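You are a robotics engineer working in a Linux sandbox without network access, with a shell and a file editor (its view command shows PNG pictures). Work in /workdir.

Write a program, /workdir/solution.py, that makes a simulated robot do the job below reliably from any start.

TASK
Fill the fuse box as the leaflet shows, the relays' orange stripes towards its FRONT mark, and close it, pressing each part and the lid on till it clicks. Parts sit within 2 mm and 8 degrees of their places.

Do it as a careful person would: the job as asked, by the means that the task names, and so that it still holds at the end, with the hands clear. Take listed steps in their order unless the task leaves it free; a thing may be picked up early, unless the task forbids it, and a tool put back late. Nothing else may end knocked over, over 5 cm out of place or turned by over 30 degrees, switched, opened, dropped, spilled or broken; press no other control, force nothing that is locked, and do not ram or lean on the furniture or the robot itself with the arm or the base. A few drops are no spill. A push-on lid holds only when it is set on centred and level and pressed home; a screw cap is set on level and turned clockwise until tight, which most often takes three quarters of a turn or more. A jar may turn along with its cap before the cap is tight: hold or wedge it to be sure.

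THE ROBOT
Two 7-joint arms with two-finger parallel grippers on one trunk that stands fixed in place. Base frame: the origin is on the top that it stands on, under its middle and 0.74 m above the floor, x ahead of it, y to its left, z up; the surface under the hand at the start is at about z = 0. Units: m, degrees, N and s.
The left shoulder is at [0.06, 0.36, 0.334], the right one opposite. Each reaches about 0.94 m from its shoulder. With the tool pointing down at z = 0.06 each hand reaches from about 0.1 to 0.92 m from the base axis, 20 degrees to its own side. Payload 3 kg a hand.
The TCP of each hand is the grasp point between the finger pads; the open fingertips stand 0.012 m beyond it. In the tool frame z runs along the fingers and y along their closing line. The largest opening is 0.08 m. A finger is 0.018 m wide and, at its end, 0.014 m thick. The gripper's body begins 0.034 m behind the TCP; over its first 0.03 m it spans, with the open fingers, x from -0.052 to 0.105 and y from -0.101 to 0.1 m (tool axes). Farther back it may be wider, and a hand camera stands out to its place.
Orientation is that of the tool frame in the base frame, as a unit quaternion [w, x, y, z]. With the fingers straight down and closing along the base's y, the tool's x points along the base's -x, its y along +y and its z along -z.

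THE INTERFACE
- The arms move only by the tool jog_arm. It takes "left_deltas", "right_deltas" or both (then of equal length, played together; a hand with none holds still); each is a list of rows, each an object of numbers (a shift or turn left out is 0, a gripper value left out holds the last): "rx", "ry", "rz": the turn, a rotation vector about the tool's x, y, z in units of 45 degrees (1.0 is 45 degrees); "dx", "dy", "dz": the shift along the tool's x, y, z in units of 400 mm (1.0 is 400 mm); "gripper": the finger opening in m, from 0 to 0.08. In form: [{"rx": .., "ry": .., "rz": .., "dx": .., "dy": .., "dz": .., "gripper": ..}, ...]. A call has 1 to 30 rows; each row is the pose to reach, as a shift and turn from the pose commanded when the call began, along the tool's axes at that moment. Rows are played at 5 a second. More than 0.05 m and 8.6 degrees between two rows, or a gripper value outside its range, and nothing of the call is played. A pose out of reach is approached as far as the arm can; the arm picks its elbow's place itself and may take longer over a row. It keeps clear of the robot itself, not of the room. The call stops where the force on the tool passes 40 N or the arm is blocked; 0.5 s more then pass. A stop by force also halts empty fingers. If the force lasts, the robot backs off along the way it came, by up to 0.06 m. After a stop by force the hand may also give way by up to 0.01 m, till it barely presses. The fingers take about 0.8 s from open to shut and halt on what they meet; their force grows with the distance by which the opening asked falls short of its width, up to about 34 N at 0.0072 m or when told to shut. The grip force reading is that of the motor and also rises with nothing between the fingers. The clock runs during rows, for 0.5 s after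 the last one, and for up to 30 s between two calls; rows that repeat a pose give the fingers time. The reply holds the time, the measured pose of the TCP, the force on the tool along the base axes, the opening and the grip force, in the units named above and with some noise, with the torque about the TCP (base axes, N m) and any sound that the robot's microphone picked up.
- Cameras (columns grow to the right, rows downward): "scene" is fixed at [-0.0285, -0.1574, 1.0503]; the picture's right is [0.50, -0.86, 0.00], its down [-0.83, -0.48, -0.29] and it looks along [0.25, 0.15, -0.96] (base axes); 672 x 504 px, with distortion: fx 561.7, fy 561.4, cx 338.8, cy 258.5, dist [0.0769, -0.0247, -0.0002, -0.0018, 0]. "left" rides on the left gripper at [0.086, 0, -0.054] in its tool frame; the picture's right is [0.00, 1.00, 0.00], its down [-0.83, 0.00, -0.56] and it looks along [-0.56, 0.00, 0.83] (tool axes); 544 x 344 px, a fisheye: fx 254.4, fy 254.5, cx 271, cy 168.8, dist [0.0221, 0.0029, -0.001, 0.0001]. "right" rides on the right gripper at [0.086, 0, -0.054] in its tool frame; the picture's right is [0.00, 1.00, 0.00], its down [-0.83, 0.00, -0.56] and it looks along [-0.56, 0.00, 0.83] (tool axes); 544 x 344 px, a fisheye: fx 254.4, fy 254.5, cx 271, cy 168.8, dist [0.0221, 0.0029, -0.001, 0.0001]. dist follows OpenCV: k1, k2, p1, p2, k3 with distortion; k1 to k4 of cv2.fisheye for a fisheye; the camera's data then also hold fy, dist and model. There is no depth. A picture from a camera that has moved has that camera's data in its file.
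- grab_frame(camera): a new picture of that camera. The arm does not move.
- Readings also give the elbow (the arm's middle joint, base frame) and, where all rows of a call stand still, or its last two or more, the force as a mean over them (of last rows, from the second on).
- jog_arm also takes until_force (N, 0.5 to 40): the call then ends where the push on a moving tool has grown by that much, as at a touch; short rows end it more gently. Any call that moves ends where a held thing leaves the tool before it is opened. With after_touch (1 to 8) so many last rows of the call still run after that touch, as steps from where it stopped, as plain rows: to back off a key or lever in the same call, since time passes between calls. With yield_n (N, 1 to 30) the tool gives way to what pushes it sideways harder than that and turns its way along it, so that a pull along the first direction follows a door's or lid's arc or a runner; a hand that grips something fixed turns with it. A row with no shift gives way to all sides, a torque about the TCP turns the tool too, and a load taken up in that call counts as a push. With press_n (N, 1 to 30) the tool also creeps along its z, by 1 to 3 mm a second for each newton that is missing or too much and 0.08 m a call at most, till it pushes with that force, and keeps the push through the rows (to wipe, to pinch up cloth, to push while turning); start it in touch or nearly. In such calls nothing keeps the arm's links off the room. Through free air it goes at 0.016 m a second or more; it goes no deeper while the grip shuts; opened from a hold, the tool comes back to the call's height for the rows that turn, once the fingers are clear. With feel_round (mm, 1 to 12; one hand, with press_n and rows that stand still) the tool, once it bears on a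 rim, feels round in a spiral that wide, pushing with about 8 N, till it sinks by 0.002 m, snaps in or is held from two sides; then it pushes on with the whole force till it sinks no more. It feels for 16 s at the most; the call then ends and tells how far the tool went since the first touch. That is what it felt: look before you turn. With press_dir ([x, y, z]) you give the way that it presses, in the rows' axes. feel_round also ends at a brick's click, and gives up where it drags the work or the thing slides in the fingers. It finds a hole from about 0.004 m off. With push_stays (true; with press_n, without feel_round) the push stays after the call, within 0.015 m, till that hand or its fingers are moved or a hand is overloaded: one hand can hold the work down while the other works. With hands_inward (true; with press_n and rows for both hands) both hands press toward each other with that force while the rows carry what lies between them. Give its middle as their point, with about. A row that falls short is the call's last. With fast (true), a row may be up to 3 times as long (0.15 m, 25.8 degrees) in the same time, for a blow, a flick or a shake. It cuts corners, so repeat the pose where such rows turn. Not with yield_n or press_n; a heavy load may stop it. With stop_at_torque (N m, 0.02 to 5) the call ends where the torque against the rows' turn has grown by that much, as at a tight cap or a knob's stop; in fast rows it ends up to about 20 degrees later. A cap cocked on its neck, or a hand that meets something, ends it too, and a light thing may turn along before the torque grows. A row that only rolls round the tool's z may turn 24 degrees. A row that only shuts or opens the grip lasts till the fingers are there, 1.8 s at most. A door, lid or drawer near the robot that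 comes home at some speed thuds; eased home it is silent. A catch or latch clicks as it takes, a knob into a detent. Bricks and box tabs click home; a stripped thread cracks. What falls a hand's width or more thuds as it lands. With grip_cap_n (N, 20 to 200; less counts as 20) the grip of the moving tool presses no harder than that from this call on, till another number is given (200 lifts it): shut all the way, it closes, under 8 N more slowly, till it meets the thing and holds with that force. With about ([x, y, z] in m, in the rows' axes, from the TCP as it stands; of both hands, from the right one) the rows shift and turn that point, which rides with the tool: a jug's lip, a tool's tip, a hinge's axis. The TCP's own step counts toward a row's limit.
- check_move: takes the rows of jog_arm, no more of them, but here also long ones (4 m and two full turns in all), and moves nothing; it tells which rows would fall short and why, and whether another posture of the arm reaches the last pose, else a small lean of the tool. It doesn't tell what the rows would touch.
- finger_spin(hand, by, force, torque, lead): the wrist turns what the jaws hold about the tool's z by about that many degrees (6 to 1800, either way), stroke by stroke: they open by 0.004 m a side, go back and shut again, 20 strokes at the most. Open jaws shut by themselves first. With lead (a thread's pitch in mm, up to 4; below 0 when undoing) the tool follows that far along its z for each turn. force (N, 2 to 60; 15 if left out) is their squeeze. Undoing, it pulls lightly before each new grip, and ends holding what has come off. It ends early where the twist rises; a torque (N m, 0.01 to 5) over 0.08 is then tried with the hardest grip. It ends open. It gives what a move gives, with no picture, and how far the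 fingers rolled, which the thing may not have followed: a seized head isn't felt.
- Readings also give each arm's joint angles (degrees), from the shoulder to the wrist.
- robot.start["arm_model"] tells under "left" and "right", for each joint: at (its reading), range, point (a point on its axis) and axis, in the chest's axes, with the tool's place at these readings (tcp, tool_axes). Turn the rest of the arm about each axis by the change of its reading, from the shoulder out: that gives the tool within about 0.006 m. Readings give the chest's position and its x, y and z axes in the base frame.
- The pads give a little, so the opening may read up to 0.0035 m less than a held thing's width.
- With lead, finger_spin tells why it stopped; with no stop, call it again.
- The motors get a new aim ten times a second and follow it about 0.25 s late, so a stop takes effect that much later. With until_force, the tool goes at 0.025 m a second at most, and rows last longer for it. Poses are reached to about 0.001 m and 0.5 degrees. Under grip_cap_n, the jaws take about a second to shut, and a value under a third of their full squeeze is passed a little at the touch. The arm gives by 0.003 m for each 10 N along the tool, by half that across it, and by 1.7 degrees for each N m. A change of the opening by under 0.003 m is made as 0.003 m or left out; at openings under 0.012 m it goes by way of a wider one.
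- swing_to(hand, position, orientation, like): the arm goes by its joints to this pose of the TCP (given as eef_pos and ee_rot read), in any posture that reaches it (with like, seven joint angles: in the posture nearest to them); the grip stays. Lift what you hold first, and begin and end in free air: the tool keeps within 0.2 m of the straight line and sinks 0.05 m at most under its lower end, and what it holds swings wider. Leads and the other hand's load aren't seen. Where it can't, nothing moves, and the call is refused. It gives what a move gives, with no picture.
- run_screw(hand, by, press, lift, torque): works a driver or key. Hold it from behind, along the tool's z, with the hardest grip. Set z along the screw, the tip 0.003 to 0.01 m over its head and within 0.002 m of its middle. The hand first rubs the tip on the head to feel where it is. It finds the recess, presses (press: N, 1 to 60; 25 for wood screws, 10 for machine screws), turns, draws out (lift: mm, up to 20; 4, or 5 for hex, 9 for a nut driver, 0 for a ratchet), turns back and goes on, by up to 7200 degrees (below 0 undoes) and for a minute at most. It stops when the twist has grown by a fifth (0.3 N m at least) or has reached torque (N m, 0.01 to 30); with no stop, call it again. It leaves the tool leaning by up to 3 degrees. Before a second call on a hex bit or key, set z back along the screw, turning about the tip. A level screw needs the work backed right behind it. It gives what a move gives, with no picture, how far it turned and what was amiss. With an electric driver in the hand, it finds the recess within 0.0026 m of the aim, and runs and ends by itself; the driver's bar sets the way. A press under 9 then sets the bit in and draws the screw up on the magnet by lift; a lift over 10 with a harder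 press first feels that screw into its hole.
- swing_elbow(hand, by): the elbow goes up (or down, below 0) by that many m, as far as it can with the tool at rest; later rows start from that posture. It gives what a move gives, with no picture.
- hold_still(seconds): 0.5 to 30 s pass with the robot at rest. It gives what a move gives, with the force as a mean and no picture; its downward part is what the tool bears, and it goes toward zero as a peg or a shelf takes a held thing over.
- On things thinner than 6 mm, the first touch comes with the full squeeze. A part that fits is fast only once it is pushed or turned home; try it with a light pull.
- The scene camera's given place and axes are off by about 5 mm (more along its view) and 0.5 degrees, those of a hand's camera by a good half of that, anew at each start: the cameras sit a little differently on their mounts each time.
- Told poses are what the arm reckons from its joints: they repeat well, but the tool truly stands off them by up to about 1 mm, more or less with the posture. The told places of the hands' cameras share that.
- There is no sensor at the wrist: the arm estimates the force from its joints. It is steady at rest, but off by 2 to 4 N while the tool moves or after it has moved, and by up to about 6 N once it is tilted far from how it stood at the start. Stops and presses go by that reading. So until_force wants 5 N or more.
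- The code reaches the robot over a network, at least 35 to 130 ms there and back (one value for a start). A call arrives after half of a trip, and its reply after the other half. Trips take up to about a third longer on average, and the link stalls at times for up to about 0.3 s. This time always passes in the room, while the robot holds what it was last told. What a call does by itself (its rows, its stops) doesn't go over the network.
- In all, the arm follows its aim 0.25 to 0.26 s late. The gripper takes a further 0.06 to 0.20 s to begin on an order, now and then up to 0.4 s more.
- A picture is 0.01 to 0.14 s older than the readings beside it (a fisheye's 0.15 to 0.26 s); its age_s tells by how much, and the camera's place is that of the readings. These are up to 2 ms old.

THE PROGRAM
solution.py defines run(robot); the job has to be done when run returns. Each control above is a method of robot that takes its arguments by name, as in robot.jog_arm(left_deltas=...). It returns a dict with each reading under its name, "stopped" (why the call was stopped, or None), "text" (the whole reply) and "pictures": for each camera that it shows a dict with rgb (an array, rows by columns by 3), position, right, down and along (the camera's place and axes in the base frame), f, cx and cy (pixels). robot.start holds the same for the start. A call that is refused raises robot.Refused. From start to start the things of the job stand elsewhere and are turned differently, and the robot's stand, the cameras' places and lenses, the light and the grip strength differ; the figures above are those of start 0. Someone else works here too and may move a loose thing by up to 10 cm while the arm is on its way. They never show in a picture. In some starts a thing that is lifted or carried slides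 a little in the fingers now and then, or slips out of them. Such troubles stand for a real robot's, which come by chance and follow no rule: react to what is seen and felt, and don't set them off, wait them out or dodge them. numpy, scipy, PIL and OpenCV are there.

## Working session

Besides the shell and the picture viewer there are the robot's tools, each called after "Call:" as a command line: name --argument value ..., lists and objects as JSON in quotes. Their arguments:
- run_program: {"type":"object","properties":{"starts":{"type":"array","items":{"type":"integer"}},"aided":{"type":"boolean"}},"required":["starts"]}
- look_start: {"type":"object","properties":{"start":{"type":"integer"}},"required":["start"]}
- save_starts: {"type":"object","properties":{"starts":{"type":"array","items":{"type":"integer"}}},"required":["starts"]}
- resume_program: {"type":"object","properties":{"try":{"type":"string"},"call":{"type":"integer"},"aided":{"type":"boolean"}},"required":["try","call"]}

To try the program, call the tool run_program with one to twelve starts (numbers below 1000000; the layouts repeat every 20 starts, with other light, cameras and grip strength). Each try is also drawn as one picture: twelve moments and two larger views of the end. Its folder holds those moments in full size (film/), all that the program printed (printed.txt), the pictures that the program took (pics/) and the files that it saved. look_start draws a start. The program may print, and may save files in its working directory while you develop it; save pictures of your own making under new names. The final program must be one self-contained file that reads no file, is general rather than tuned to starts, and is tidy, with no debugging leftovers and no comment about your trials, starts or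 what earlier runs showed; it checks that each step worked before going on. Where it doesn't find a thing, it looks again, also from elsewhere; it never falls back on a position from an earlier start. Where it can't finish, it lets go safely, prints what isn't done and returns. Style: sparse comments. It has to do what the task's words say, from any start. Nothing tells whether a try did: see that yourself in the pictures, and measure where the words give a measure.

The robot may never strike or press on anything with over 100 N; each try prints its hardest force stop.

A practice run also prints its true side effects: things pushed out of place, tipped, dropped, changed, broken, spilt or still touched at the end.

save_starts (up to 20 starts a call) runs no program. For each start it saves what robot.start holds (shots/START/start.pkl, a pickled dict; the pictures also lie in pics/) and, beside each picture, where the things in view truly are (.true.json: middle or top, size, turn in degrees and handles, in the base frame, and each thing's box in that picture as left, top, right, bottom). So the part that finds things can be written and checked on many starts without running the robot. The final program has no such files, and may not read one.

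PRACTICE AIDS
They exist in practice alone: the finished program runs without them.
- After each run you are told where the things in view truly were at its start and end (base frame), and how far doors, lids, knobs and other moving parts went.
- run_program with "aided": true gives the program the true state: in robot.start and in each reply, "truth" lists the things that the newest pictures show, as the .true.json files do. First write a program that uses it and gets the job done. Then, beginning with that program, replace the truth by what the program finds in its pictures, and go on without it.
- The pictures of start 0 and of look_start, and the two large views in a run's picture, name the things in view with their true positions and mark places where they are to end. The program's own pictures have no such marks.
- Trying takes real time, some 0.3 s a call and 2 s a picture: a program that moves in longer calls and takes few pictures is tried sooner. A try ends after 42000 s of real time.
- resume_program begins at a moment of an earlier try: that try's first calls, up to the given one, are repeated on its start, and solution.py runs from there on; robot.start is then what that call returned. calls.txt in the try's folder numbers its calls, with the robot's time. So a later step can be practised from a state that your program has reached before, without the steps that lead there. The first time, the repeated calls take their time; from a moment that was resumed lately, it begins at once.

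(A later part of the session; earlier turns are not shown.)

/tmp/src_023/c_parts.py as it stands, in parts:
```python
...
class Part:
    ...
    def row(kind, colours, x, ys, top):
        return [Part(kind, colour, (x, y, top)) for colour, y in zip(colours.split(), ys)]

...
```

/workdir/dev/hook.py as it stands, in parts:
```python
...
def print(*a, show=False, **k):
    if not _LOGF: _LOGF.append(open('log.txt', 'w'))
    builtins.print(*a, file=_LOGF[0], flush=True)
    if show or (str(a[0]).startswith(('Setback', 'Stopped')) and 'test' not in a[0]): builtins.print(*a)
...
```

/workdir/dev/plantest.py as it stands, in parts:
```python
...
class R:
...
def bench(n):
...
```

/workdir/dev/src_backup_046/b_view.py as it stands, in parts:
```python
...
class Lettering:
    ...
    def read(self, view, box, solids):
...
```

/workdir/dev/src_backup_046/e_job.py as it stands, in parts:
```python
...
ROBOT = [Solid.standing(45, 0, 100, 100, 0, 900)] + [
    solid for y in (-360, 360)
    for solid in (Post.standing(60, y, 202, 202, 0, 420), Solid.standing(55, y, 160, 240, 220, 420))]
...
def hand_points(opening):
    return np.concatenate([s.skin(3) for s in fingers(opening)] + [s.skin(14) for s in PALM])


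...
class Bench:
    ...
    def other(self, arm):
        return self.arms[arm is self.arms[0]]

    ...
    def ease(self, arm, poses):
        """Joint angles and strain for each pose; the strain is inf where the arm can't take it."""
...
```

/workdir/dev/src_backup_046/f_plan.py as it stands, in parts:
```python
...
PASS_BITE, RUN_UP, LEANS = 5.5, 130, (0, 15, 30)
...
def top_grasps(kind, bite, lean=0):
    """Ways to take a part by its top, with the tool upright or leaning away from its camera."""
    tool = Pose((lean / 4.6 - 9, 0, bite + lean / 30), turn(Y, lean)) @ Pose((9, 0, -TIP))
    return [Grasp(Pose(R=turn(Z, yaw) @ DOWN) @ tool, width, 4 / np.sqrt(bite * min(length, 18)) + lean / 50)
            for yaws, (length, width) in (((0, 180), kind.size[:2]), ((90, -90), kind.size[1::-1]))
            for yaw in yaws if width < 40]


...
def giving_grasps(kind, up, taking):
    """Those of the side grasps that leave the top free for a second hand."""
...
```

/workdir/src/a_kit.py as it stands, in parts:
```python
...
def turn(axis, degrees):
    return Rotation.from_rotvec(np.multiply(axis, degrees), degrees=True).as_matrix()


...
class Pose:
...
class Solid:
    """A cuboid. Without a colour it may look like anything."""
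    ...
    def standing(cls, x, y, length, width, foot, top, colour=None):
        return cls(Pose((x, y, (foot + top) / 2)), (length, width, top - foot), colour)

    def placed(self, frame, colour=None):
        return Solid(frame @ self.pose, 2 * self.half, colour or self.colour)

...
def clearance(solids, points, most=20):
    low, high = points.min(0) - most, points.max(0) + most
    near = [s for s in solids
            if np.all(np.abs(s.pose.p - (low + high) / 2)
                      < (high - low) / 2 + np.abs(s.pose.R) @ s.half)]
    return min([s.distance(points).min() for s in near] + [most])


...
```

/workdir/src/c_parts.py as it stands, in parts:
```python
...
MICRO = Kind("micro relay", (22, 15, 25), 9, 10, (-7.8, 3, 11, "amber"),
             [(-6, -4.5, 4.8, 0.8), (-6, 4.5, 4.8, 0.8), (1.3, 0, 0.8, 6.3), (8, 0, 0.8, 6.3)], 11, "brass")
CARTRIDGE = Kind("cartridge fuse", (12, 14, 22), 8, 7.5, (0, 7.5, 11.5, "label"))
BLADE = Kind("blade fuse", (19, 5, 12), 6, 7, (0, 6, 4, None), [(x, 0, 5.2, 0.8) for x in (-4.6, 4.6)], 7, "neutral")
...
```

```bash
cd /workdir && cat dev/plantest.py; cat dev/randplan.py; cat dev/resume.py; cat dev/exp_one.py; ls runs | tail -12
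```

```text
exec(open('/workdir/dev/load.py').read())
A=pickle.load(open('dev/layouts_all.pkl','rb')); A.update(pickle.load(open('dev/layouts.pkl','rb')))
_S=pickle.load(open('runs/033_start370/log.pkl','rb'))['states'][1]; A['x_start370']=(_S['kit'],[P for P,h in _S['parts']])
class R:
    Refused=Exception
def bench(n):
    r=[k for k in A if int(k.split('start')[1])%20==n][0]
    robot=R(); robot.start=pickle.load(open('shots/%d/start.pkl'%n,'rb'))
    b=Job(robot); kit,ps=A[r]; b.kit=b.box=Pose(*kit); b.room=[s.placed(b.kit) for s in ROOM]
    for p,P in zip(b.parts,ps):
        p.pose=Pose(*P)
        if p.pose.R[2,2]<0.9:
            p.pose=laid_flat(p.kind,p.pose,[BOARD])
    b.parts[-1].pose=Pose((155,0,52))
    return b
def desc(b,p,pl):
    if not pl: return 'NONE'
    t=b.kit@p.pose@pl.grasp.tool
    s='%s %.1f %s op%d/%d gc%.2f yaw%d tilt%d tip%.1f'%(pl.action,pl.cost,pl.arm.side[0],pl.grasp.opening(pl.gap),pl.grasp.width,pl.grasp.cost,np.degrees(np.arctan2(-t.R[1,0],-t.R[0,0])),np.degrees(np.arccos(-t.R[2,2]-1e-9)),(t@np.array([[9,0,TIP],[-9,0,TIP]]))[:,2].min())
    if pl.action in('aside','drag'): s+=' %s'%(((pl.goal@p.kind.body.pose.p)-(pl.action=='drag')*(p.pose@p.kind.body.pose.p)).round())
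    if pl.taking: s+=' w%d'%pl.taking.width
    return s
if __name__=='__main__':
  for n in map(int,sys.argv[1:]):
    b=bench(n); out=[]; T=[time.time()]
    def advance(p,pl):
        if pl.action!='fit' or pl.cost>2.5: print(n,p.name[:12],desc(b,p,pl),'%.0fs'%(time.time()-T[0]))
        else: out.append('%s%.1f'%(pl.arm.side[0],pl.cost))
        p.pose=pl.goal or p.place; p.home=pl.action in('fit','pass'); T[0]=time.time()
    b.advance=advance
    for step in (b.make_room,b.fit):
        for p in b.parts:
            try:
                for _ in range(4):
                    if step(p): break
                else: print(n,p.name,'LOOPS')
            except Setback as e: print(n,'FAIL',e); p.pose=p.place; p.home=True
    print(n,' '.join(out))
import sys; ARGS=sys.argv[1:]; sys.argv=sys.argv[:1]
__name__='x'
exec(open('/workdir/dev/plantest.py').read())
BENCH={}
def case(seed):
    rng=np.random.default_rng(seed)
    n=int(rng.integers(20))
    if n not in BENCH: BENCH[n]=bench(n)
    b=BENCH[n]
    for p,q in zip(b.parts,bench(5).parts): p.pose,p.home,p.failed=q.pose,False,[]
    w=np.array([{CUBE:0.3,MICRO:1,CARTRIDGE:1,BLADE:2.5,LID:0}[p.kind] for p in b.parts])
    p=b.parts[rng.choice(20,p=w/w.sum())]
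    solids=b.obstacles(but=p); home=p.pose
    while True:
        att=[turn(X,90),turn(X,-90),turn(Y,90),turn(Y,-90)][rng.integers(2 if p.kind is BLADE else 4)]
        R=turn(Z,rng.uniform(0,360))@att
        c=home.p+turn(Z,rng.uniform(0,360))@X*rng.uniform(12,48)
        pose=laid_flat(p.kind,Pose(c-R@p.kind.body.pose.p,R),[BOARD])
        skin=np.concatenate([s.skin(1) for s in p.solids(b.kit@pose)])
        if clearance(solids,skin)>-0.05 and clearance(higher(solids,12.1),skin)>0.3: break
    p.pose=pose
    return n,b,p
def trial(seed):
    n,b,p=case(seed); out=[]; t=time.time(); start=(p.pose@p.kind.body.pose.p).round(); rng=np.random.default_rng(seed)
    def advance(q,pl):
        if q is p: out.append('%s%.1f'%(pl.action[:2]+pl.arm.side[0],pl.cost))
        q.pose=pl.goal or q.place; q.home=pl.action in('fit','pass')
    b.advance=advance; res='ok'
    try:
        for step in (b.make_room,b.fit):
            if step==b.fit:
                for q in b.parts[:b.parts.index(p)]: q.pose,q.home=q.place,True
            for _ in range(8):
                if step(p): break
            else: res='LOOPS'
    except Setback as e: res='FAIL'
    print(seed,res,'L%d'%n,p.name,start,' '.join(out),'%.0fs'%(time.time()-t),flush=True)
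if ARGS and ARGS[0]=='range':
    for s in range(int(ARGS[1]),int(ARGS[2])): trial(s)
else:
    for s in ARGS: trial(int(s))
# resume.py RUN INDEX : writes dev/state.py
import pickle, sys, base64
L = pickle.load(open('/workdir/runs/%s/log.pkl' % sys.argv[1], 'rb'))
S = L['states'][int(sys.argv[2])]
import numpy as np
S['looks'] = (L['looks'] / (np.abs(L['looks']).max((1, 2), keepdims=True) + 1e-12)).astype(np.float16)
open('/workdir/dev/state.py', 'w').write('\n\nimport pickle, base64\nSTATE = pickle.loads(base64.b64decode(%r))\n' % base64.b64encode(pickle.dumps(S)))
print(S['tag'], 'call', S['call'])

def run(robot):
    job = Job(robot)
    part = job.load[1] if job.load else next(p for p in job.parts if not p.home)
    first = [STATE['tag']]; part.pose = part.pose or Pose((0, 0, -500))
    def step(part):
        tag = first and first.pop()
        if tag == 'regrip':
            job.regrip()
        if tag in ('insert', 'regrip'):
            job.insert()
        return job.fit(part)
    job.persist(part, step)
    job.check_box()
    print([(e['name'], e['centre'], e['tilt']) for e in TRUTH['last'] if e['name'] == part.name], show=True)
    job.withdraw()
045_start422
045_start430
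045_start436
045_start438
046_start444
046_start445
047_start444
048_start444
049_start452
049_start458
049_start459
049_start462
```

```bash
cd /workdir && cat > /tmp/meet.py <<'E'
import sys; sys.argv=sys.argv[:1]
__name__='x'
exec(open('/workdir/dev/plantest.py').read())
def meeting(self, giver, giving, taking, x, z):
    apart = (giving.tool.R - taking.tool.R)[:, 2] * np.sign(giver.home.p[1])
    facing = Rotation.align_vectors([-Y], [apart])[0].as_matrix()
    poses = [Pose((x, 0, z), turn(Z, yaw) @ turn(X, lean) @ turn(Y, roll) @ facing)
             for roll in range(0, 360, 20) for yaw, lean in ((0, 0), (20, 0), (-20, 0), (0, 20), (0, -20))]
    hands = (giver, giving), (self.other(giver), taking)
    strain = sum(share * self.ease(arm, [pose @ grasp.tool @ Pose(-back * Z) for pose in poses])[1]
                 for arm, grasp in hands for back, share in ((0, 1), (RUN_UP, 0.2)))
    slab=Solid.standing(71,0,297,547,0,64).placed(self.kit)
    for index in np.argsort(strain)[:20]:
        points = np.concatenate([poses[index] @ grasp.tool @ (hand_points(20) - back * Z)
                                 for _, grasp in hands for back in (0, RUN_UP)])
        if clearance(self.room + ROBOT+[slab], points) > 15:
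            return strain[index], poses[index]
    return np.inf, None
for n in (2,0,10):
    b=bench(n)
    for kind,up in ((BLADE,(0,1,0)),(CARTRIDGE,(1,0,0)),(MICRO,(0,1,0))):
        for taking in top_grasps(kind,PASS_BITE):
            al=giving_grasps(kind,up,taking)
            for alike in al[::5]:
                if not alike: continue
                g=alike[0]; row=[]
                for x,z in ((380,300),(450,360),(b.kit.p[0]+270,340),(380,200),(340,200),(380,130),(340,130),(300,130),(260,130),(300,100),(260,100)):
                    s,pose=meeting(b,b.arms[0],g,taking,x,z)
                    row.append('%4.1f'%s+('(%3d,%3d)'%tuple(np.degrees(np.arccos(-(pose@q.tool).R[2,2])) for q in (g,taking)) if pose and z<150 and x==300 else ''))
                print(n,kind.name[:5],taking.width,g.width,'%3d'%np.degrees(np.arccos(g.tool.R[:,2]@taking.tool.R[:,2])),*row,flush=True)
E
timeout 550 python /tmp/meet.py
```

```text
2 blade 5.0 19.0  90  0.0  0.0  0.0  0.0  0.0  inf  inf  inf  inf  inf  inf
2 blade 5.0 19.0  90  0.0  0.0  0.0  0.0  0.0  inf  inf  inf  inf  inf  inf
2 blade 19.0 19.0  90  0.0  0.0  0.0  0.0  0.0  inf  inf  inf  inf  inf  inf
2 blade 19.0 19.0  90  0.0  0.0  0.0  0.0  0.0  0.0  0.0  0.0( 29, 67)  inf  inf  inf
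2 cartr 14.0 14.0 105  0.0  0.0  0.0  0.0  0.0  inf  inf  inf  inf  inf  inf
2 cartr 14.0 14.0  90  0.0  0.0  0.0  0.0  0.0  0.0  0.0  inf  inf  inf  inf
2 cartr 12.0 14.0  90  0.0  0.0  0.0  0.0  0.0  inf  inf  inf  inf  inf  inf
2 cartr 12.0 14.0  90  0.0  0.0  0.0  0.0  0.0  inf  inf  inf  inf  inf  inf
2 micro 15.0 22.0  90  0.0  0.0  0.0  0.0  0.0  inf  inf  inf  inf  inf  inf
2 micro 15.0 22.0  90  0.0  0.0  0.0  0.0  0.0  inf  inf  inf  inf  inf  inf
2 micro 22.0 22.0  90  0.0  0.0  0.0  0.0  0.0  inf  inf  inf  inf  inf  inf
2 micro 22.0 22.0 119  0.0  0.0  0.0  0.0  0.0  inf  inf  inf  inf  inf  inf
2 micro 22.0 22.0  90  0.0  0.0  0.0  0.0  0.0  0.0  0.0  0.0( 29, 67)  inf  inf  inf
0 blade 5.0 19.0  90  0.0  0.0  0.0  0.0  0.0  inf  inf  inf  inf  inf  inf
0 blade 5.0 19.0  90  0.0  0.0  0.0  0.0  0.0  inf  inf  inf  inf  inf  inf
0 blade 19.0 19.0  90  0.0  0.0  0.0  0.0  0.0  inf  inf  inf  inf  inf  inf
0 blade 19.0 19.0  90  0.0  0.0  0.0  0.0  0.0  0.0  0.0  0.0( 29, 67)  0.1  inf  inf
0 cartr 14.0 14.0 105  0.0  0.0  0.0  0.0  0.0  inf  inf  inf  inf  inf  inf
0 cartr 14.0 14.0  90  0.0  0.0  0.0  0.0  0.0  0.0  0.0  0.2( 25, 65)  inf  inf  inf
0 cartr 12.0 14.0  90  0.0  0.0  0.0  0.0  0.0  inf  inf  inf  inf  inf  inf
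0 cartr 12.0 14.0  90  0.0  0.0  0.0  0.0  0.0  inf  inf  inf  inf  inf  inf
0 micro 15.0 22.0  90  0.0  0.0  0.0  0.0  0.0  inf  inf  inf  inf  inf  inf
0 micro 15.0 22.0  90  0.0  0.0  0.0  0.0  0.0  inf  inf  inf  inf  inf  inf
0 micro 22.0 22.0  90  0.0  0.0  0.0  0.0  0.0  inf  inf  inf  inf  inf  inf
0 micro 22.0 22.0 119  0.0  0.0  0.0  0.0  0.0  inf  inf  inf  inf  inf  inf
0 micro 22.0 22.0  90  0.0  0.0  0.0  0.0  0.0  0.0  0.0  0.0( 29, 67)  0.1  inf  inf
10 blade 5.0 19.0  90  0.0  0.0  0.0  0.0  0.0  inf  inf  inf  inf  inf  inf
10 blade 5.0 19.0  90  0.0  0.0  0.0  0.0  0.0  inf  inf  inf  inf  inf  inf
10 blade 19.0 19.0  90  0.0  0.0  0.0  0.0  0.0  inf  inf  inf  inf  inf  inf
10 blade 19.0 19.0  90  0.0  0.0  0.0  0.0  0.0  0.0  inf  inf  inf  inf  inf
10 cartr 14.0 14.0 105  0.0  0.0  0.0  0.0  0.0  inf  inf  inf  inf  inf  inf
10 cartr 14.0 14.0  90  0.0  0.0  0.0  0.0  0.0  inf  inf  inf  inf  inf  inf
10 cartr 12.0 14.0  90  0.0  0.0  0.0  0.0  0.0  inf  inf  inf  inf  inf  inf
10 cartr 12.0 14.0  90  0.0  0.0  0.0  0.0  0.0  inf  inf  inf  inf  inf  inf
10 micro 15.0 22.0  90  0.0  0.0  0.0  0.0  0.0  inf  inf  inf  inf  inf  inf
10 micro 15.0 22.0  90  0.0  0.0  0.0  0.0  0.0  inf  inf  inf  inf  inf  inf
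10 micro 22.0 22.0  90  0.0  0.0  0.0  0.0  0.0  inf  inf  inf  inf  inf  inf
10 micro 22.0 22.0 119  0.0  0.0  0.0  0.0  0.0  inf  inf  inf  inf  inf  inf
10 micro 22.0 22.0  90  0.0  0.0  0.0  0.0  0.0  0.0  inf  inf  inf  inf  inf
```

```bash
cd /workdir && grep -n "yellow blade\|Setback" runs/049_start452/log.txt | cut -c1-220 | head -60; cat /tmp/d1.txt | tail -n +9
```

```text
69:ends yellow blade fuse 42/0.86 4/0.57
70:find yellow blade fuse 12 [2154] (array([   5.09, -154.44,   14.5 ]), array([ 0.93, -0.36,  0.  ]), array([0.36, 0.93, 0.  ]))
654:CHECK 32 advance yellow blade fuse call 518
655:PLAN yellow blade fuse drag left 0.8
664:measure yellow blade fuse flat q0.91 rough [-0.2 -0.1 -0. ] [-0.  -0.  -3.1] fine [ 0.2  0.6 -0. ] [-0.  -0.   0.1]
665:ends yellow blade fuse 0/0.91 0/0.52
678:CHECK 33 search yellow blade fuse call 537
689:ends yellow blade fuse 18/0.65 1/0.42
690:ends yellow blade fuse 13/0.87 15/0.56
691:ends yellow blade fuse 13/0.87 14/0.56
692:find yellow blade fuse 4 [2000, 2203] (array([  15.12, -159.04,   14.5 ]), array([ 0.93, -0.37,  0.  ]), array([0.37, 0.93, 0.  ]))
693:CHECK 34 advance yellow blade fuse call 551
694:PLAN yellow blade fuse drag left 0.1
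702:measure yellow blade fuse flat q0.90 rough [0.1 0.3 0. ] [-0.  -0.  -0.4] fine [ 0.1  0.1 -0. ] [0.  0.  0.3]
703:ends yellow blade fuse 17/0.90 0/0.55
715:CHECK 35 search yellow blade fuse call 568
725:ends yellow blade fuse 7/0.84 17/0.56
726:ends yellow blade fuse 11/0.86 14/0.56
727:ends yellow blade fuse 11/0.86 14/0.56
728:find yellow blade fuse 4 [1996, 2199] (array([  16.83, -167.76,   14.5 ]), array([ 0.93, -0.36,  0.  ]), array([0.36, 0.93, 0.  ]))
729:Setback: no way to take the yellow blade fuse.
735:CHECK 36 search yellow blade fuse call 585
746:ends yellow blade fuse 14/0.86 15/0.57
747:ends yellow blade fuse 13/0.86 14/0.57
748:ends yellow blade fuse 13/0.86 14/0.56
749:find yellow blade fuse 4 [1985, 2185] (array([  16.83, -167.78,   14.5 ]), array([ 0.93, -0.37,  0.  ]), array([0.37, 0.93, 0.  ]))
750:Setback: no way to take the yellow blade fuse.
756:CHECK 37 search yellow blade fuse call 603
766:ends yellow blade fuse 13/0.87 16/0.57
767:ends yellow blade fuse 12/0.86 14/0.56
768:ends yellow blade fuse 11/0.86 14/0.56
769:find yellow blade fuse 4 [1969, 2165] (array([  16.86, -167.79,   14.5 ]), array([ 0.93, -0.37,  0.  ]), array([ 0.37,  0.93, -0.  ]))
770:Setback: no way to take the yellow blade fuse.
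776:CHECK 38 search yellow blade fuse call 620
786:ends yellow blade fuse 10/0.86 15/0.57
787:ends yellow blade fuse 10/0.86 14/0.56
788:ends yellow blade fuse 10/0.86 14/0.56
789:find yellow blade fuse 4 [1971, 2169] (array([  16.7 , -168.06,   14.5 ]), array([ 0.93, -0.37,  0.  ]), array([ 0.37,  0.93, -0.  ]))
790:CHECK 39 advance yellow blade fuse call 633
791:PLAN yellow blade fuse aside right 10.0
802:measure yellow blade fuse flat q0.85 rough [ 0.4  0.3 -0. ] [-0.  -0.   1.1] fine [ 0.5 -0.3 -0. ] [ 0.  -0.   0.2]
803:ends yellow blade fuse 0/0.85 0/0.51
814:CHECK 40 advance yellow blade fuse call 654
815:PLAN yellow blade fuse pass left 3.6
828:measure yellow blade fuse flat q0.83 rough [ 0.9  1.1 -0. ] [-0.   0.   1.1] fine [ 0.6  1.1 -0. ] [-0.  -0.   0.5]
829:ends yellow blade fuse 0/0.83 47/0.58
844:measure yellow blade fuse  q0.69 rough [ 0.2 -0.1  1. ] [-2.7 -0.2  6.7] fine [ 0.   0.2 -0.3] [-0.6  2.8  3.8]
845:ends yellow blade fuse -55/0.69 0/0.52
864:measure yellow blade fuse flat q0.60 rough [-0.2 -1.5  0. ] [-0.   0.   1.2] fine [ 0.5 -0.4  0. ] [-0.   0.   1.8]
865:ends yellow blade fuse -10/0.60 0/0.47
873:insert yellow blade fuse right labels 23 [ 0.45  0.45 -0.08] [ 1.02  0.65 -0.08] [ 0.01 -0.06  0.19]
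885:RESULT yellow blade fuse right f3.6 t0.1* e0.1 HOME
1029:Setback: the fingers did not close on the blue blade fuse.
8 ok L10 green cartridge fuse [-43.  23.  57.] pal2.4 7s
9 FAIL L4 green blade fuse [ 21. -81.  53.] drl1.1 26s
10 ok L10 blue blade fuse [ -71. -146.   14.] asr6.0 pal3.6 11s
11 ok L0 black cube relay [-23.  65.  64.] par1.6 10s
12 ok L7 white micro relay [ 27. -76.  61.] par1.7 8s
13 ok L19 green blade fuse [-39. -74.  53.] pal4.9 1s
14 ok L0 red blade fuse [-49.  -4.  52.] drl0.3 asl5.3 par3.6 28s
15 ok L19 orange blade fuse [-11.  18.  53.] asl5.3 par3.6 11s
16 ok L7 red cartridge fuse [ 147. -177.   18.] pal2.1 5s
17 ok L10 green blade fuse [-17.  21.  52.] asl7.1 pal3.6 20s
18 ok L19 pink cartridge fuse [ 187. -111.   44.] par1.8 7s
```

```bash
cd /workdir && python - <<'E'
import glob,re,os
for d in sorted(glob.glob('runs/*')):
    f=d+'/log.txt'
    if not os.path.exists(f): continue
    L=open(f).read().split('\n')
    for i,l in enumerate(L):
        if 'left the tool' in l or 'slipped' in l:
            plan=[x for x in L[:i] if x.startswith('PLAN')][-1:] 
            chk=[x for x in L[:i] if x.startswith('CHECK')][-1:]
            if 'Setback' in l: print(d[5:],int(d.split('start')[1].split('_')[0])%20,plan,[c.split()[2] for c in chk], L[i-1][:150])
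E
```

```text
020_start114 14 ['PLAN blue blade fuse pass right 2.9'] ['hand_over']     raise Setback(f"the {part.name} could not be fitted ({trouble})")
045_start422 2 ['PLAN black cube relay fit right 0.9'] ['insert']   REFUSED a part slipped out of the fingers
045_start422 2 ['PLAN black cube relay pass left 2.2'] ['regrip']   REFUSED a part slipped out of the fingers
045_start430 10 ['PLAN yellow cartridge fuse fit right 1.0'] ['insert']   REFUSED a part slipped out of the fingers
045_start438 18 ['PLAN blue micro relay fit right 0.9'] ['insert']   REFUSED a part slipped out of the fingers
049_start459 19 ['PLAN red blade fuse aside left 6.9'] ['advance']   612 1107s l jog7 p[428.7 121.7  39.8] r[  3.2  14.8 -24.6] F[0 1 1] w0.0 J[ 41  23  -8 137   9  36   1]  
049_start462 2 ['PLAN pink cartridge fuse pass left 2.2'] ['regrip']   REFUSED a part slipped out of the fingers
```

```bash
cd /workdir && python - <<'E'
import glob,re,os
for d in sorted(glob.glob('runs/*')):
    f=d+'/log.txt'
    if not os.path.exists(f): continue
    L=open(f).read().split('\n')
    n=0; out=[]
    for i,l in enumerate(L):
        if l.startswith('held'): n+=1
        if ('REFUSED' in l and 'slipped' in l) or ('left the tool' in l):
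            plan=[x for x in L[:i] if x.startswith('PLAN')][-1:] 
            chk=[x for x in L[:i] if x.startswith('CHECK')][-1:]
            jog=[x for x in L[:i] if ' jog' in x][-1:]
            out.append('   #%d %s %s %s'%(n,plan,[c.split()[2] for c in chk], jog[0][:70] if jog else ''))
    if n>8 or out: print(d[5:],'L%d'%(int(d.split('start')[1].split('_')[0])%20),'holds',n,*['\n'+o for o in out])
E
```

```text
020_start114 L14 holds 3 
   #3 ['PLAN blue blade fuse pass right 2.9'] ['hand_over']   183 383s r jog5 p[ 268.2 -155.3   91.4] r[ 0.  15.2 -0.9] F[ 0 -1 -4
023_start205 L5 holds 18
023_start209 L9 holds 4 
   #2 ['PLAN grey cube relay fit right 0.9'] ['insert']   134 231s r jog6 p[366.3 225.3 116.2] r[-0.3  0.1 90.3] F[-1 -1  0] w
024_start205 L5 holds 63
024_start209 L9 holds 60 
   #3 ['PLAN black cube relay fit right 0.9'] ['insert']   149 273s r jog5 p[227.4 223.1  68.6] r[-0.1 -0.3 90.2] F[0 0 0] w27. 
   #53 ['PLAN blue blade fuse aside right 5.9'] ['advance']   1319 2270s r jog5 p[430.6 158.3  42.9] r[ 0.1 -0.1 -0.2] F[0 0 0] w1
025_start317 L17 holds 27
027_start308 L8 holds 13 
   #13 ['PLAN blue blade fuse fit left 1.2'] ['advance']   450 735s l jog2 p[ 315.2 -237.5  106.1] r[ -0.1   0.1 -45. ] F[  2  
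027_start322 L2 holds 13 
   #12 ['PLAN pink cartridge fuse pass left 2.4'] ['hand_over']   504 968s l jog18 p[534.9 360.6 429.5] r[-0.2  0.   0. ] F[0 2 1] w13
027_start335 L15 holds 28
028_start308 L8 holds 0 
   #0 [] []   1 729s r jog6 p[ 535.7 -360.2  430.2] r[0.1 0.1 0. ] F[ 3 -1  0] w80
030_start303 L3 holds 43
030_start328 L8 holds 17 
   #13 ['PLAN blue blade fuse fit left 1.2'] ['advance']   436 712s l jog28 p[ 314.6 -237.2   47.1] r[ -1.5  -2.8 -44.3] F[ 0   
   #14 ['PLAN blue blade fuse fit right 1.6'] ['advance']   470 784s r jog28 p[ 317.1 -239.1   47.1] r[  1.3   3.4 -44.5] F[ 0  
030_start342 L2 holds 17
031_start320 L0 holds 40
031_start348 L8 holds 39
031_start362 L2 holds 38 
   #12 ['PLAN pink cartridge fuse pass left 2.1'] ['insert']   418 826s r jog6 p[405.9 273.9 103.3] r[-0.2  0.   0.2] F[0 1 0] w11. 
   #37 ['PLAN black lid fit right 1.7'] ['insert']   1128 2107s r jog15 p[ 496.5 -360.5  430.4] r[-0.2 -0.1 -0.2] F[ 0  1
032_start329 L9 holds 22
032_start336 L16 holds 35
032_start338 L18 holds 31 
   #14 ['PLAN blue cartridge fuse pass right 1.7'] ['insert']   816 1614s l jog6 p[481.6 304.2 103.1] r[-0.1  0.1 64.2] F[0 0 1] w11
033_start327 L7 holds 27
033_start358 L18 holds 33
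034_start321 L1 holds 35
034_start331 L11 holds 27
034_start332 L12 holds 33
034_start390 L10 holds 24
039_start339 L19 holds 15
039_start344 L4 holds 23
039_start346 L6 holds 23
039_start353 L13 holds 27
042_start359 L19 holds 32 
   #2 ['PLAN grey cube relay fit left 0.9'] ['insert']   199 407s l jog9 p[367.1 125.3  63.4] r[  0.3   0.  -89.7] F[-2  2  1
042_start368 L8 holds 29
042_start380 L0 holds 30
042_start382 L2 holds 33 
   #9 ['PLAN blue micro relay fit right 1.0'] ['insert']   454 903s r jog9 p[317.6 208.3  65.2] r[ 0.1  0.3 89.5] F[ 0 -2 -2] w 
   #19 ['PLAN red cartridge fuse fit right 1.3'] ['insert']   707 1344s r jog6 p[381.4 198.5 102.3] r[  -0.    -0.1 -120.4] F[ 0 -
043_start367 L7 holds 51
043_start374 L14 holds 48 
   #2 ['PLAN black cube relay pass right 2.0'] ['hand_over']   189 402s r jog6 p[312.6 141.8  91.5] r[ 0.3  0.1 97.6] F[ 1  0 -1] w
043_start385 L5 holds 49
043_start402 L2 holds 69 
   #1 ['PLAN black cube relay fit right 0.9'] ['insert']   151 323s r jog9 p[246.9 274.3  64.6] r[   0.2   -0.2 -179.8] F[ 1 -1 
   #6 ['PLAN black cube relay pass left 1.7'] ['regrip']   229 507s r jog2 p[378.7 275.1  51.5] r[-0.1 -0.4 90.4] F[ 0 -1  0] w 
   #9 ['PLAN black cube relay pass left 1.7'] ['regrip']   311 693s r jog30 p[398.7 128.3 172.6] r[ 30.8  10.4 103.7] F[-1 -1 - 
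   #33 ['PLAN pink cartridge fuse pass left 2.1'] ['regrip']   1003 2214s l jog20 p[518.6 358.8 430.5] r[ 0.1 -0.1  0.2] F[ 1  0 -1
045_start422 L2 holds 3 
   #1 ['PLAN black cube relay fit right 0.9'] ['insert']   151 303s r jog6 p[248.4 275.1 116.8] r[  -0.2   -0.  -179.9] F[ 1  1 
   #3 ['PLAN black cube relay pass left 2.2'] ['regrip']   207 425s l jog23 p[518.1 360.  429.3] r[ 0.3 -0.1 -0.1] F[ 0  0 -1] 
045_start430 L10 holds 27 
   #12 ['PLAN yellow cartridge fuse fit right 1.0'] ['insert']   348 580s r jog9 p[ 482.5 -138.2   51.5] r[-0.1  0.1 90. ] F[ 1  1 -2
045_start436 L16 holds 35
045_start438 L18 holds 17 
   #4 ['PLAN blue micro relay fit right 0.9'] ['insert']   269 506s r jog6 p[347.  257.8 116.6] r[ 0.1  0.1 89.9] F[-1  0  0] w
046_start444 L4 holds 46
046_start445 L5 holds 42
049_start452 L12 holds 32
049_start458 L18 holds 27
049_start459 L19 holds 29
049_start462 L2 holds 10 
   #10 ['PLAN pink cartridge fuse pass left 2.2'] ['regrip']   393 753s l jog2 p[519.6 359.9 429.7] r[-0.3  0.3  0.2] F[ 0 -2  3] w
```

```bash
cd /workdir && grep -n "PLAN black lid" runs/031_start362/log.txt; tail -n 75 runs/031_start362/log.txt | cut -c1-200; ls runs/031_start362
```

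```text
1067:PLAN black lid fit right 0.8
1114:PLAN black lid fit left 1.0
1160:PLAN black lid fit right 1.3
1203:PLAN black lid fit left 1.5
1248:PLAN black lid fit right 1.7
1349:PLAN black lid pass left 1.6
  1158 2174s l jog18 p[225.6  40.  178. ] r[ -0.3  -0.3 -89.9] F[-1 -1 -2] w79.5 J[ 35 -18  31 162  17  34 -39]  
  1159 view 150
box 9 [-0.54  0.26 -0.85] [ 0.44 -0.34 -0.85]
CHECK 72 search black lid call 1159
find black lid 0 [] None
  1161 2179s l jog10 p[ 265.2 -149.2  229.3] r[ -0.   -0.1 -90. ] F[ 0  3 -1] w79.5 J[ 35   9  33 125  -7  47 -17]  
  1162 view 151
  1164 2184s l jog17 p[ 265.6 -149.4  229.2] r[-0.2  0.  -0.3] F[-2  1 -2] w79.5 J[ 42   8  26 125  -5  47  71]  
  1165 view 152
  1167 2191s l jog30 p[ 265.3 -149.6  229.2] r[  0.2   0.5 163.8] F[-2  1 -1] w79.5 J[  25   10   44  125   -9   47 -122]  
  1168 2194s l jog13 p[ 265.4 -149.7  229.3] r[-0.1  0.3 89.7] F[-1  0 -1] w79.5 J[  16   13   53  125  -13   48 -193]  
  1169 view 153
  1171 2199s l jog17 p[ 264.9 -149.4  229. ] r[  0.    0.4 179.7] F[1 0 0] w79.5 J[  26   10   43  125   -9   47 -106]  
  1172 view 154
  1174 2204s l jog18 p[225.5  40.5 228.2] r[ -0.3  -0.3 -90.2] F[ 1 -1  0] w79.5 J[ 30 -28  35 160  23  46 -44]  
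  1175 view 155
  1176 2206s l swi0 p[225.4  40.4 228.2] r[ -0.1  -0.3 -90.3] F[0 0 1] w79.5 J[ 38 -26  26 160  16  45 -40]  
  1178 2208s l jog9 p[323.4 154.8 299.5] r[ -1.9  -0.5 -59.6] F[-2  0 -1] w79.5 J[ 23 -39  14 159  12  59 -32]  
  1179 2209s l swi0 p[323.  155.2 299.2] r[ -1.9  -0.5 -59.6] F[-1  0  0] w79.5 J[ 23 -39  14 159  12  59 -32]  
  1180 2212s l jog9 p[420.6 271.1 369.6] r[ -1.6  -0.3 -27.4] F[-2  0  0] w79.5 J[  6 -34   6 145   6  68 -18]  
  1181 2213s l jog2 p[420.6 267.8 373. ] r[ -1.3   0.  -27.4] F[-1  0 -3] w79.5 J[  6 -33   7 144   5  69 -18]  
  1182 2215s l jog8 p[498.2 359.4 429.5] r[-0.1  0.   0.2] F[ 0 -2 -1] w79.5 J[ -5 -22   4 127   2  75  -1]  
  1184 2221s r jog25 p[268.4 230.4 229.5] r[-0.1  0.3 -0.5] F[0 1 1] w79.9 J[ 31  26  44 107 -22  56  85]  
  1185 2222s r jog2 p[265.9 229.1 230.3] r[ 0.1  0.  -0.2] F[0 0 0] w79.9 J[ 31  26  44 108 -22  55  85]  
  1186 view 156
  1187 2224s r swi0 p[265.9 229.2 230.2] r[ 0.   0.1 -0.2] F[-1  0  0] w79.9 J[ 36  24  38 108 -17  54  82]  
  1189 2228s r jog17 p[265.7 229.  229.6] r[ 0.   0.1 90. ] F[0 0 2] w79.9 J[ 25  29  51 107 -26  57  -2]  
  1190 view 157
  1191 2230s r swi0 p[265.7 229.3 230.1] r[ 0.   0.1 89.8] F[0 2 0] w79.9 J[ 48  21  25 108 -11  53 -12]  
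  1193 2234s r jog17 p[265.6 229.3 229.9] r[ -0.2   0.4 179.9] F[0 1 1] w79.9 J[ 37  24  37 108 -18  54 -98]  
  1194 view 158
  1195 2236s r swi0 p[265.7 229.2 230. ] r[ -0.2   0.4 179.8] F[0 1 0] w79.9 J[  47   21   26  108  -11   53 -102]  
  1197 2243s r jog30 p[225.4  39.8 230.3] r[-0.1 -0.3  0. ] F[-1  2  1] w79.9 J[ 52 -11  16 148   4  43  65]  
  1198 view 159
  1200 2248s r jog17 p[225.2  40.  229.7] r[-0.1 -0.4 89.8] F[1 1 0] w79.9 J[ 60 -11   8 148   2  43 -24]  
  1201 view 160
  1203 2252s r jog17 p[225.6  39.7 229.9] r[ -0.2   0.  179.9] F[2 0 1] w79.9 J[  67  -11    1  148    0   43 -112]  
  1204 view 161
  1206 2261s r jog17 p[ 469.2 -314.7  120.3] r[ 0.1 -0.3 89.8] F[0 2 1] w79.9 J[ 32   2 -26 154   3  23 -86]  
  1207 view 162
  1209 2265s r jog17 p[ 468.9 -314.6  120.2] r[ -0.4   0.2 179.8] F[0 2 1] w79.9 J[  26    2  -20  154    2   23 -175]  
  1210 view 163
  1212 2270s r jog14 p[ 479.7 -330.5  230.8] r[  1.5  -1.8 115.7] F[ 0  2 -1] w79.9 J[  23  -14  -20  150   -4   44 -109]  
  1213 2271s r swi0 p[ 479.7 -330.5  230.7] r[  1.5  -1.8 115.8] F[ 0  2 -1] w79.9 J[  23  -14  -20  150   -4   44 -109]  
  1214 2275s r jog21 p[ 496.8 -360.6  430.1] r[ 0.1 -0.1  0. ] F[-2  2  0] w79.9 J[  4 -22  -3 127  -1  75   1]  
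  1216 2282s l jog26 p[ 469.7 -314.5  119.4] r[0.2 0.3 0. ] F[ 0  1 -1] w79.5 J[ 48  64  21  51 -20  68  66]  
  1217 view 164
find black lid 3 [4002] (array([ 274.8 , -350.73,   23.71]), array([-0.  , -0.02, -1.  ]), array([-0.54,  0.84, -0.02]))
CHECK 73 advance black lid call 1217
PLAN black lid pass left 1.6
  1219 2293s l jog26 p[ 435.9 -338.7   89.8] r[  -1.1   -1.2 -147.1] F[-1  1  0] w21.8 J[ 43  72  39  49 -39  69 -73]  
  1220 view 165
  1221 2296s l jog6 p[ 482.5 -308.8   88.4] r[  -1.1   -1.2 -147.1] F[ 0 -2  1] w21.8 J[ 39  71  39  50 -39  68 -77]  
  1222 2297s l jog2 p[ 482.8 -308.9   75.4] r[  -1.1   -1.2 -147.1] F[-1  0  0] w21.8 J[ 40  73  38  50 -39  67 -77]  
  1223 view 166
measure black lid  q0.95 rough [ 0.7 -0.6  0.9] [ 0.3 -0.4 -0.6] fine [ 0.1 -0.6 -0.2] [ 0.4 -0.   0.2]
  1224 2299s l jog2 p[ 482.4 -310.6   59.3] r[  -1.1   -1.2 -147.1] F[-2 -1  0] w21.8 J[ 40  75  38  47 -39  67 -78]  
  1225 2302s l jog11 p[ 482.7 -310.5   42.9] r[  -1.1   -1.2 -147.1] F[-2  0  1] w21.8 J[ 41  77  37  46 -39  66 -78]  
  1226 2303s l jog2 p[ 482.8 -310.4   43. ] r[  -0.9   -1.2 -147.1] F[-2  0  1] w13.7 J[ 41  77  37  46 -39  66 -78]  
held [-3.4   0.   19.98] [-127.23 -127.23    0.12]
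  1227 2305s l jog9 p[ 482.4 -311.4   55.5] r[  -0.9   -1.2 -147.1] F[-1  0 -3] w13.7 J[ 41  75  37  47 -39  66 -78]  
CHECK 74 hand_over call 1227
  1228 2307s l jog6 p[ 482.7 -310.9   96.5] r[  -0.9   -1.1 -147.1] F[-2  1 -4] w13.7 J[ 40  71  38  50 -38  69 -78]  
SETBACK no free way for the left hand
  1229 2309s l jog5 p[ 482.5 -310.4  125.9] r[  -0.9   -1.1 -147.1] F[-1 -1 -4] w13.7 J[ 39  68  39  50 -37  71 -78]  
SETBACK no room for the left hand
  1230 2310s l jog5 p[ 482.6 -310.2  129.6] r[  -0.9   -1.1 -147.1] F[-1  0 -4] w13.7 J[ 39  68  39  50 -37  71 -78]  
  1231 2311s l jog5 p[ 482.6 -310.4  129.9] r[  -0.9   -1.2 -147.1] F[ 0  0 -4] w13.7 J[ 39  68  39  50 -37  71 -78]  
SETBACK no room for the left hand
Stopped: the black lid could not be fitted (no room for the left hand). Not fitted: black lid
  1232 2312s l jog5 p[ 482.6 -310.4  129.9] r[  -0.9   -1.1 -147.1] F[-1  0 -4] w13.7 J[ 39  68  39  50 -37  71 -78]  
  1233 2312s l jog5 p[ 482.6 -310.4  129.9] r[  -0.9   -1.1 -147.1] F[-1  0 -4] w13.7 J[ 39  68  39  50 -37  71 -78]  
  1234 2314s l jog26 p[ 482.3 -310.3  105.6] r[  -1.1   -1.2 -147.1] F[ 0  1 -2] w13.7 J[ 40  70  38  50 -37  69 -78] stopped in row 7 (left hand): the force on the tool changed by as much as was aske
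  1235 2317s l jog7 p[ 482.7 -310.5  124.2] r[  -0.9   -1.2 -147.1] F[ 0  2 -3] w20.7 J[ 39  68  38  50 -36  70 -78]  
real 3410 cpu 227 views 167
calls.txt
film.png
log.pkl
log.txt
printed.txt
solution.py
```

View /workdir/runs/031_start362/film.png

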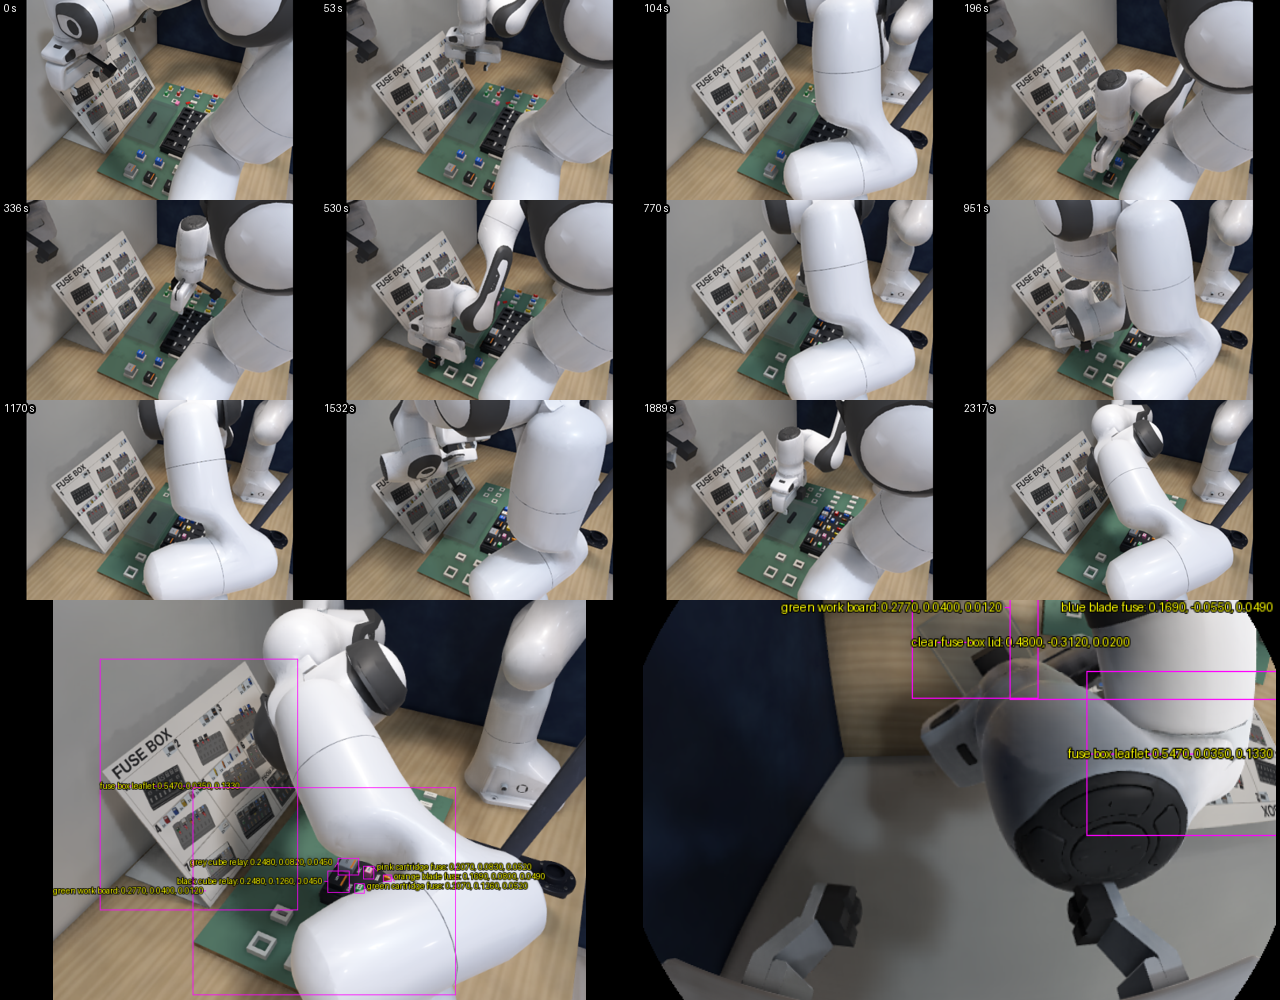

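```bash
cd /workdir && sed -n 1245,1290p runs/031_start362/log.txt | cut -c1-200; cat dev/exp_drop.py; cat dev/exp_wood.py; ls dev
```

```text
  1105 view 143
measure black lid  q0.81 rough [ 0.5  2.9 -1.5] [-1.5  0.4 -0.3] fine [ 0.1  1.2 -1.5] [0.1 0.1 0.1]
CHECK 69 advance black lid call 1105
PLAN black lid fit right 1.7
  1107 2062s l jog9 p[409.8 154.6 229.9] r[  0.6   0.4 -57.6] F[ 0 -2 -2] w79.5 J[ 33 -15  -2 152  -2  44 -26]  
  1108 2064s l jog9 p[460.1 269.3 340.4] r[  0.6   0.2 -25.4] F[-1 -1 -3] w79.5 J[ 20 -24  -7 142  -4  62 -10]  
  1109 2067s l jog8 p[499.4 361.4 429.2] r[-0.2  0.2  0.2] F[-2  1 -4] w79.5 J[ 12 -22 -10 127  -4  75   3]  
  1111 2074s r jog30 p[ 398.  -108.3  188.9] r[   1.3   -5.  -164.3] F[0 0 2] w21.8 J[  32   -7    6  151   -4   37 -154]  
  1112 2077s r jog13 p[359.8 -14.8  98.6] r[ -0.   -0.3 -90.2] F[0 0 1] w21.8 J[  16   14   30  145  -18   24 -208]  
  1113 view 144
  1114 2079s r jog6 p[360.3  40.1  98.8] r[ -0.   -0.3 -90.3] F[ 0 -1  0] w21.8 J[  21   19   30  137  -21   28 -202]  
  1115 2080s r jog2 p[360.4  40.   86.1] r[  0.1  -0.3 -90.2] F[-1  0  0] w21.8 J[  22   21   28  136  -23   27 -200]  
  1116 view 145
measure black lid flat q0.76 rough [0.9 1.3 0. ] [-0.  -0.   1.2] fine [ 0.1  1.2 -0. ] [ 0.  0. -0.]
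  1117 2083s r jog2 p[360.2  41.   69.6] r[  0.1  -0.3 -90.3] F[-1  1  1] w21.8 J[  24   24   26  136  -26   25 -198]  
  1118 2086s r jog11 p[360.4  41.9  54.2] r[  0.1  -0.3 -90.3] F[0 0 1] w21.8 J[  25   26   25  135  -28   24 -196]  
  1119 2087s r jog2 p[360.4  41.9  54.3] r[  0.1  -0.3 -90.3] F[0 0 1] w13.7 J[  25   26   25  135  -28   24 -196]  
held [-0.3   0.    2.51] [ -0.06   0.06 -90.  ]
  1120 2090s r jog9 p[360.4  41.5  65.9] r[  0.1  -0.3 -90.3] F[-1  0 -2] w13.7 J[  24   24   26  135  -27   25 -197]  
CHECK 70 insert call 1120
SETBACK no room for the right hand
  1121 2091s r jog5 p[360.1  41.   96. ] r[  0.1  -0.3 -90.3] F[-1  1 -2] w13.7 J[  20   20   30  136  -22   28 -201]  
  1122 2092s r jog2 p[360.5  41.  118.9] r[  0.1  -0.3 -90.3] F[-1  0 -2] w13.7 J[  18   17   33  137  -18   30 -203]  
  1124 2097s r jog18 p[ 411.3 -102.2  229.7] r[ -4.3  10.9 172.3] F[ 0  1 -2] w13.3 J[  12  -10   26  145   -4   47 -132]  
  1125 2101s r jog18 p[ 461.3 -244.6  340.1] r[-5.6  4.2 75.5] F[-1  2 -1] w13.3 J[ -5 -24  22 140   3  64 -62]  
  1126 2102s r jog2 p[ 458.6 -245.6  340.8] r[-6.2  3.8 74.7] F[-2  1  0] w13.3 J[ -5 -25  22 141   3  63 -61]  
  1127 2103s r swi0 p[ 458.6 -245.6  340.7] r[-6.2  3.8 74.7] F[-1  1  0] w13.3 J[ -5 -25  22 141   3  63 -61]  
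  1128 2107s r jog15 p[ 496.5 -360.5  430.4] r[-0.2 -0.1 -0.2] F[ 0  1 -1] w13.3 J[-22 -24  19 127   8  75  -7]  
  REFUSED a part slipped out of the fingers
SETBACK a part slipped out of the fingers
  1131 2110s r jog5 p[ 476.4 -299.8  412.8] r[-0.9  0.1 39.7] F[ 0  2 -1] w0.0 J[-13 -26  18 132   8  73 -38]  
  1133 2115s r jog19 p[224.7  39.7 180. ] r[-0.2  0.1 -0.1] F[0 1 0] w79.9 J[ -4 -14  74 149  22  38  52]  
  1134 view 146
box 18 [ 0.15 -0.22 -0.48] [ 0.98 -0.59 -0.48]
CHECK 71 search black lid call 1134
  1135 2118s r swi0 p[224.7  39.7 180.1] r[-0.2  0.1 -0.1] F[0 2 1] w79.9 J[  4 -10  66 149  16  36  56]  
  1137 2122s r jog17 p[ 476.5 -299.9  120.2] r[-0.1  0.1 90. ] F[-2  0  0] w79.9 J[ -7   4  14 152  -3  24 -80]  
  1138 view 147
  1140 2126s r jog9 p[ 484.1 -320.9  230.6] r[-1.7  1.  57.7] F[-1  1 -1] w79.9 J[ -8 -12  14 149   2  44 -53]  
  1141 2129s r jog13 p[ 497.9 -360.   429.7] r[0.2 0.  0.2] F[-1  1  0] w79.9 J[-19 -23  16 127   6  75  -6]  
  1143 2136s r jog30 p[ 476.6 -300.1  120. ] r[  0.4  -0.4 179.5] F[-1  2  2] w79.9 J[   6    4    2  152    0   24 -172]  
  1144 view 148
  1146 2140s r jog14 p[ 483.7 -321.   230.9] r[  0.1   0.  115.4] F[-2  1 -1] w79.9 J[   3  -12    3  149    1   44 -111]  
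  1147 2144s r jog21 p[ 497.9 -359.7  429.8] r[ 0.1 -0.1  0.3] F[-2  1  0] w79.9 J[-17 -23  15 127   6  75  -5]  
  1149 2150s l jog25 p[ 476.2 -299.   118.8] r[ 0.3  0.  -0.2] F[0 3 0] w79.5 J[ 49  60  15  58 -14  64  63]  
  1150 view 149


_pick, _persist = Job.pick, Job.persist
DROPPED = set()
def pick(self, part, plan):
    out = _pick(self, part, plan)
    rng = np.random.default_rng([int(abs(self.kit.p[0]) * 1000), self.parts.index(part)])
    if part not in DROPPED and (rng.random() < 0.55 or part is self.lid):
        DROPPED.add(part)
        arm = plan.arm
        way = (self.box @ part.place).p - arm.aim.p
        way[2] = 0
        far = rng.choice([0, 0, 30, 70, 110])
        arm.move(arm.aim + 50 * Z)
        if far:
            self.travel(arm, arm.aim + way / norm(way) * far, part.solids(self.load[2]))
        print("TESTDROP", part.name, far, (self.kit.inv @ arm.pose).p.round())
        arm.grip(arm.opening + 12)
        raise Slipped("test drop of the " + part.name)
    return out
def persist(self, part, step):
    try:
        _persist(self, part, step)
    except Setback as e:
        print("GAVE UP", e, show=True)
        with suppress(Setback):
            self.come_clear()
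Job.pick, Job.persist = pick, persist

_pick, _persist = Job.pick, Job.persist
DROPPED = set()
def pick(self, part, plan):
    out = _pick(self, part, plan)
    rng = np.random.default_rng([int(abs(self.kit.p[0]) * 1000), self.parts.index(part)])
    if part not in DROPPED and part is not self.lid and rng.random() < (0.8 if part.kind.keyed else 0.3):
        DROPPED.add(part)
        arm = plan.arm
        here = (self.kit.inv @ arm.aim).p
        arm.move(arm.aim + 50 * Z)
        for _ in range(20):
            spot = np.array([rng.uniform(20, 190), np.sign(here[1]) * rng.uniform(285, 330), 0])
            goal = Pose(self.kit @ spot + arm.aim.p[2] * Z, arm.aim.R)
            if np.isfinite(self.strain(arm, [goal, goal + -50 * Z * 0])).all():
                self.travel(arm, goal, part.solids(self.load[2]))
                break
        print("TESTDROP", part.name, (self.kit.inv @ arm.pose).p.round(), show=True)
        arm.grip(arm.opening + 12)
        raise Slipped("test drop of the " + part.name)
    return out
def persist(self, part, step):
    try:
        _persist(self, part, step)
    except Setback as e:
        print("GAVE UP", e, show=True)
        with suppress(Setback):
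            self.come_clear()
Job.pick, Job.persist = pick, persist
ba.pkl
ba.py
ba2.pkl
ba2.py
base.py
boxplan.npy
brief.py
collect.py
colours.pkl
delta.py
dropplan.py
e1.py
edge.py
edit.py
ends.pkl
ends.py
ends2.py
ends_rows.pkl
exp1.py
exp2.py
exp3.py
exp4.py
exp5.py
exp6.py
exp7.py
exp_drop.py
exp_one.py
exp_wood.py
findtest.py
hook.py
kin.py
layouts.pkl
layouts_all.pkl
lg.sh
load.py
loose.py
m0.pkl
margins.py
picks.py
plantest.py
ptest.py
randplan.py
resume.py
show.py
src_backup_044
src_backup_046
state.py
t1.py
t2.py
t3.py
vis.py
x.py
x.sh
y.py
```

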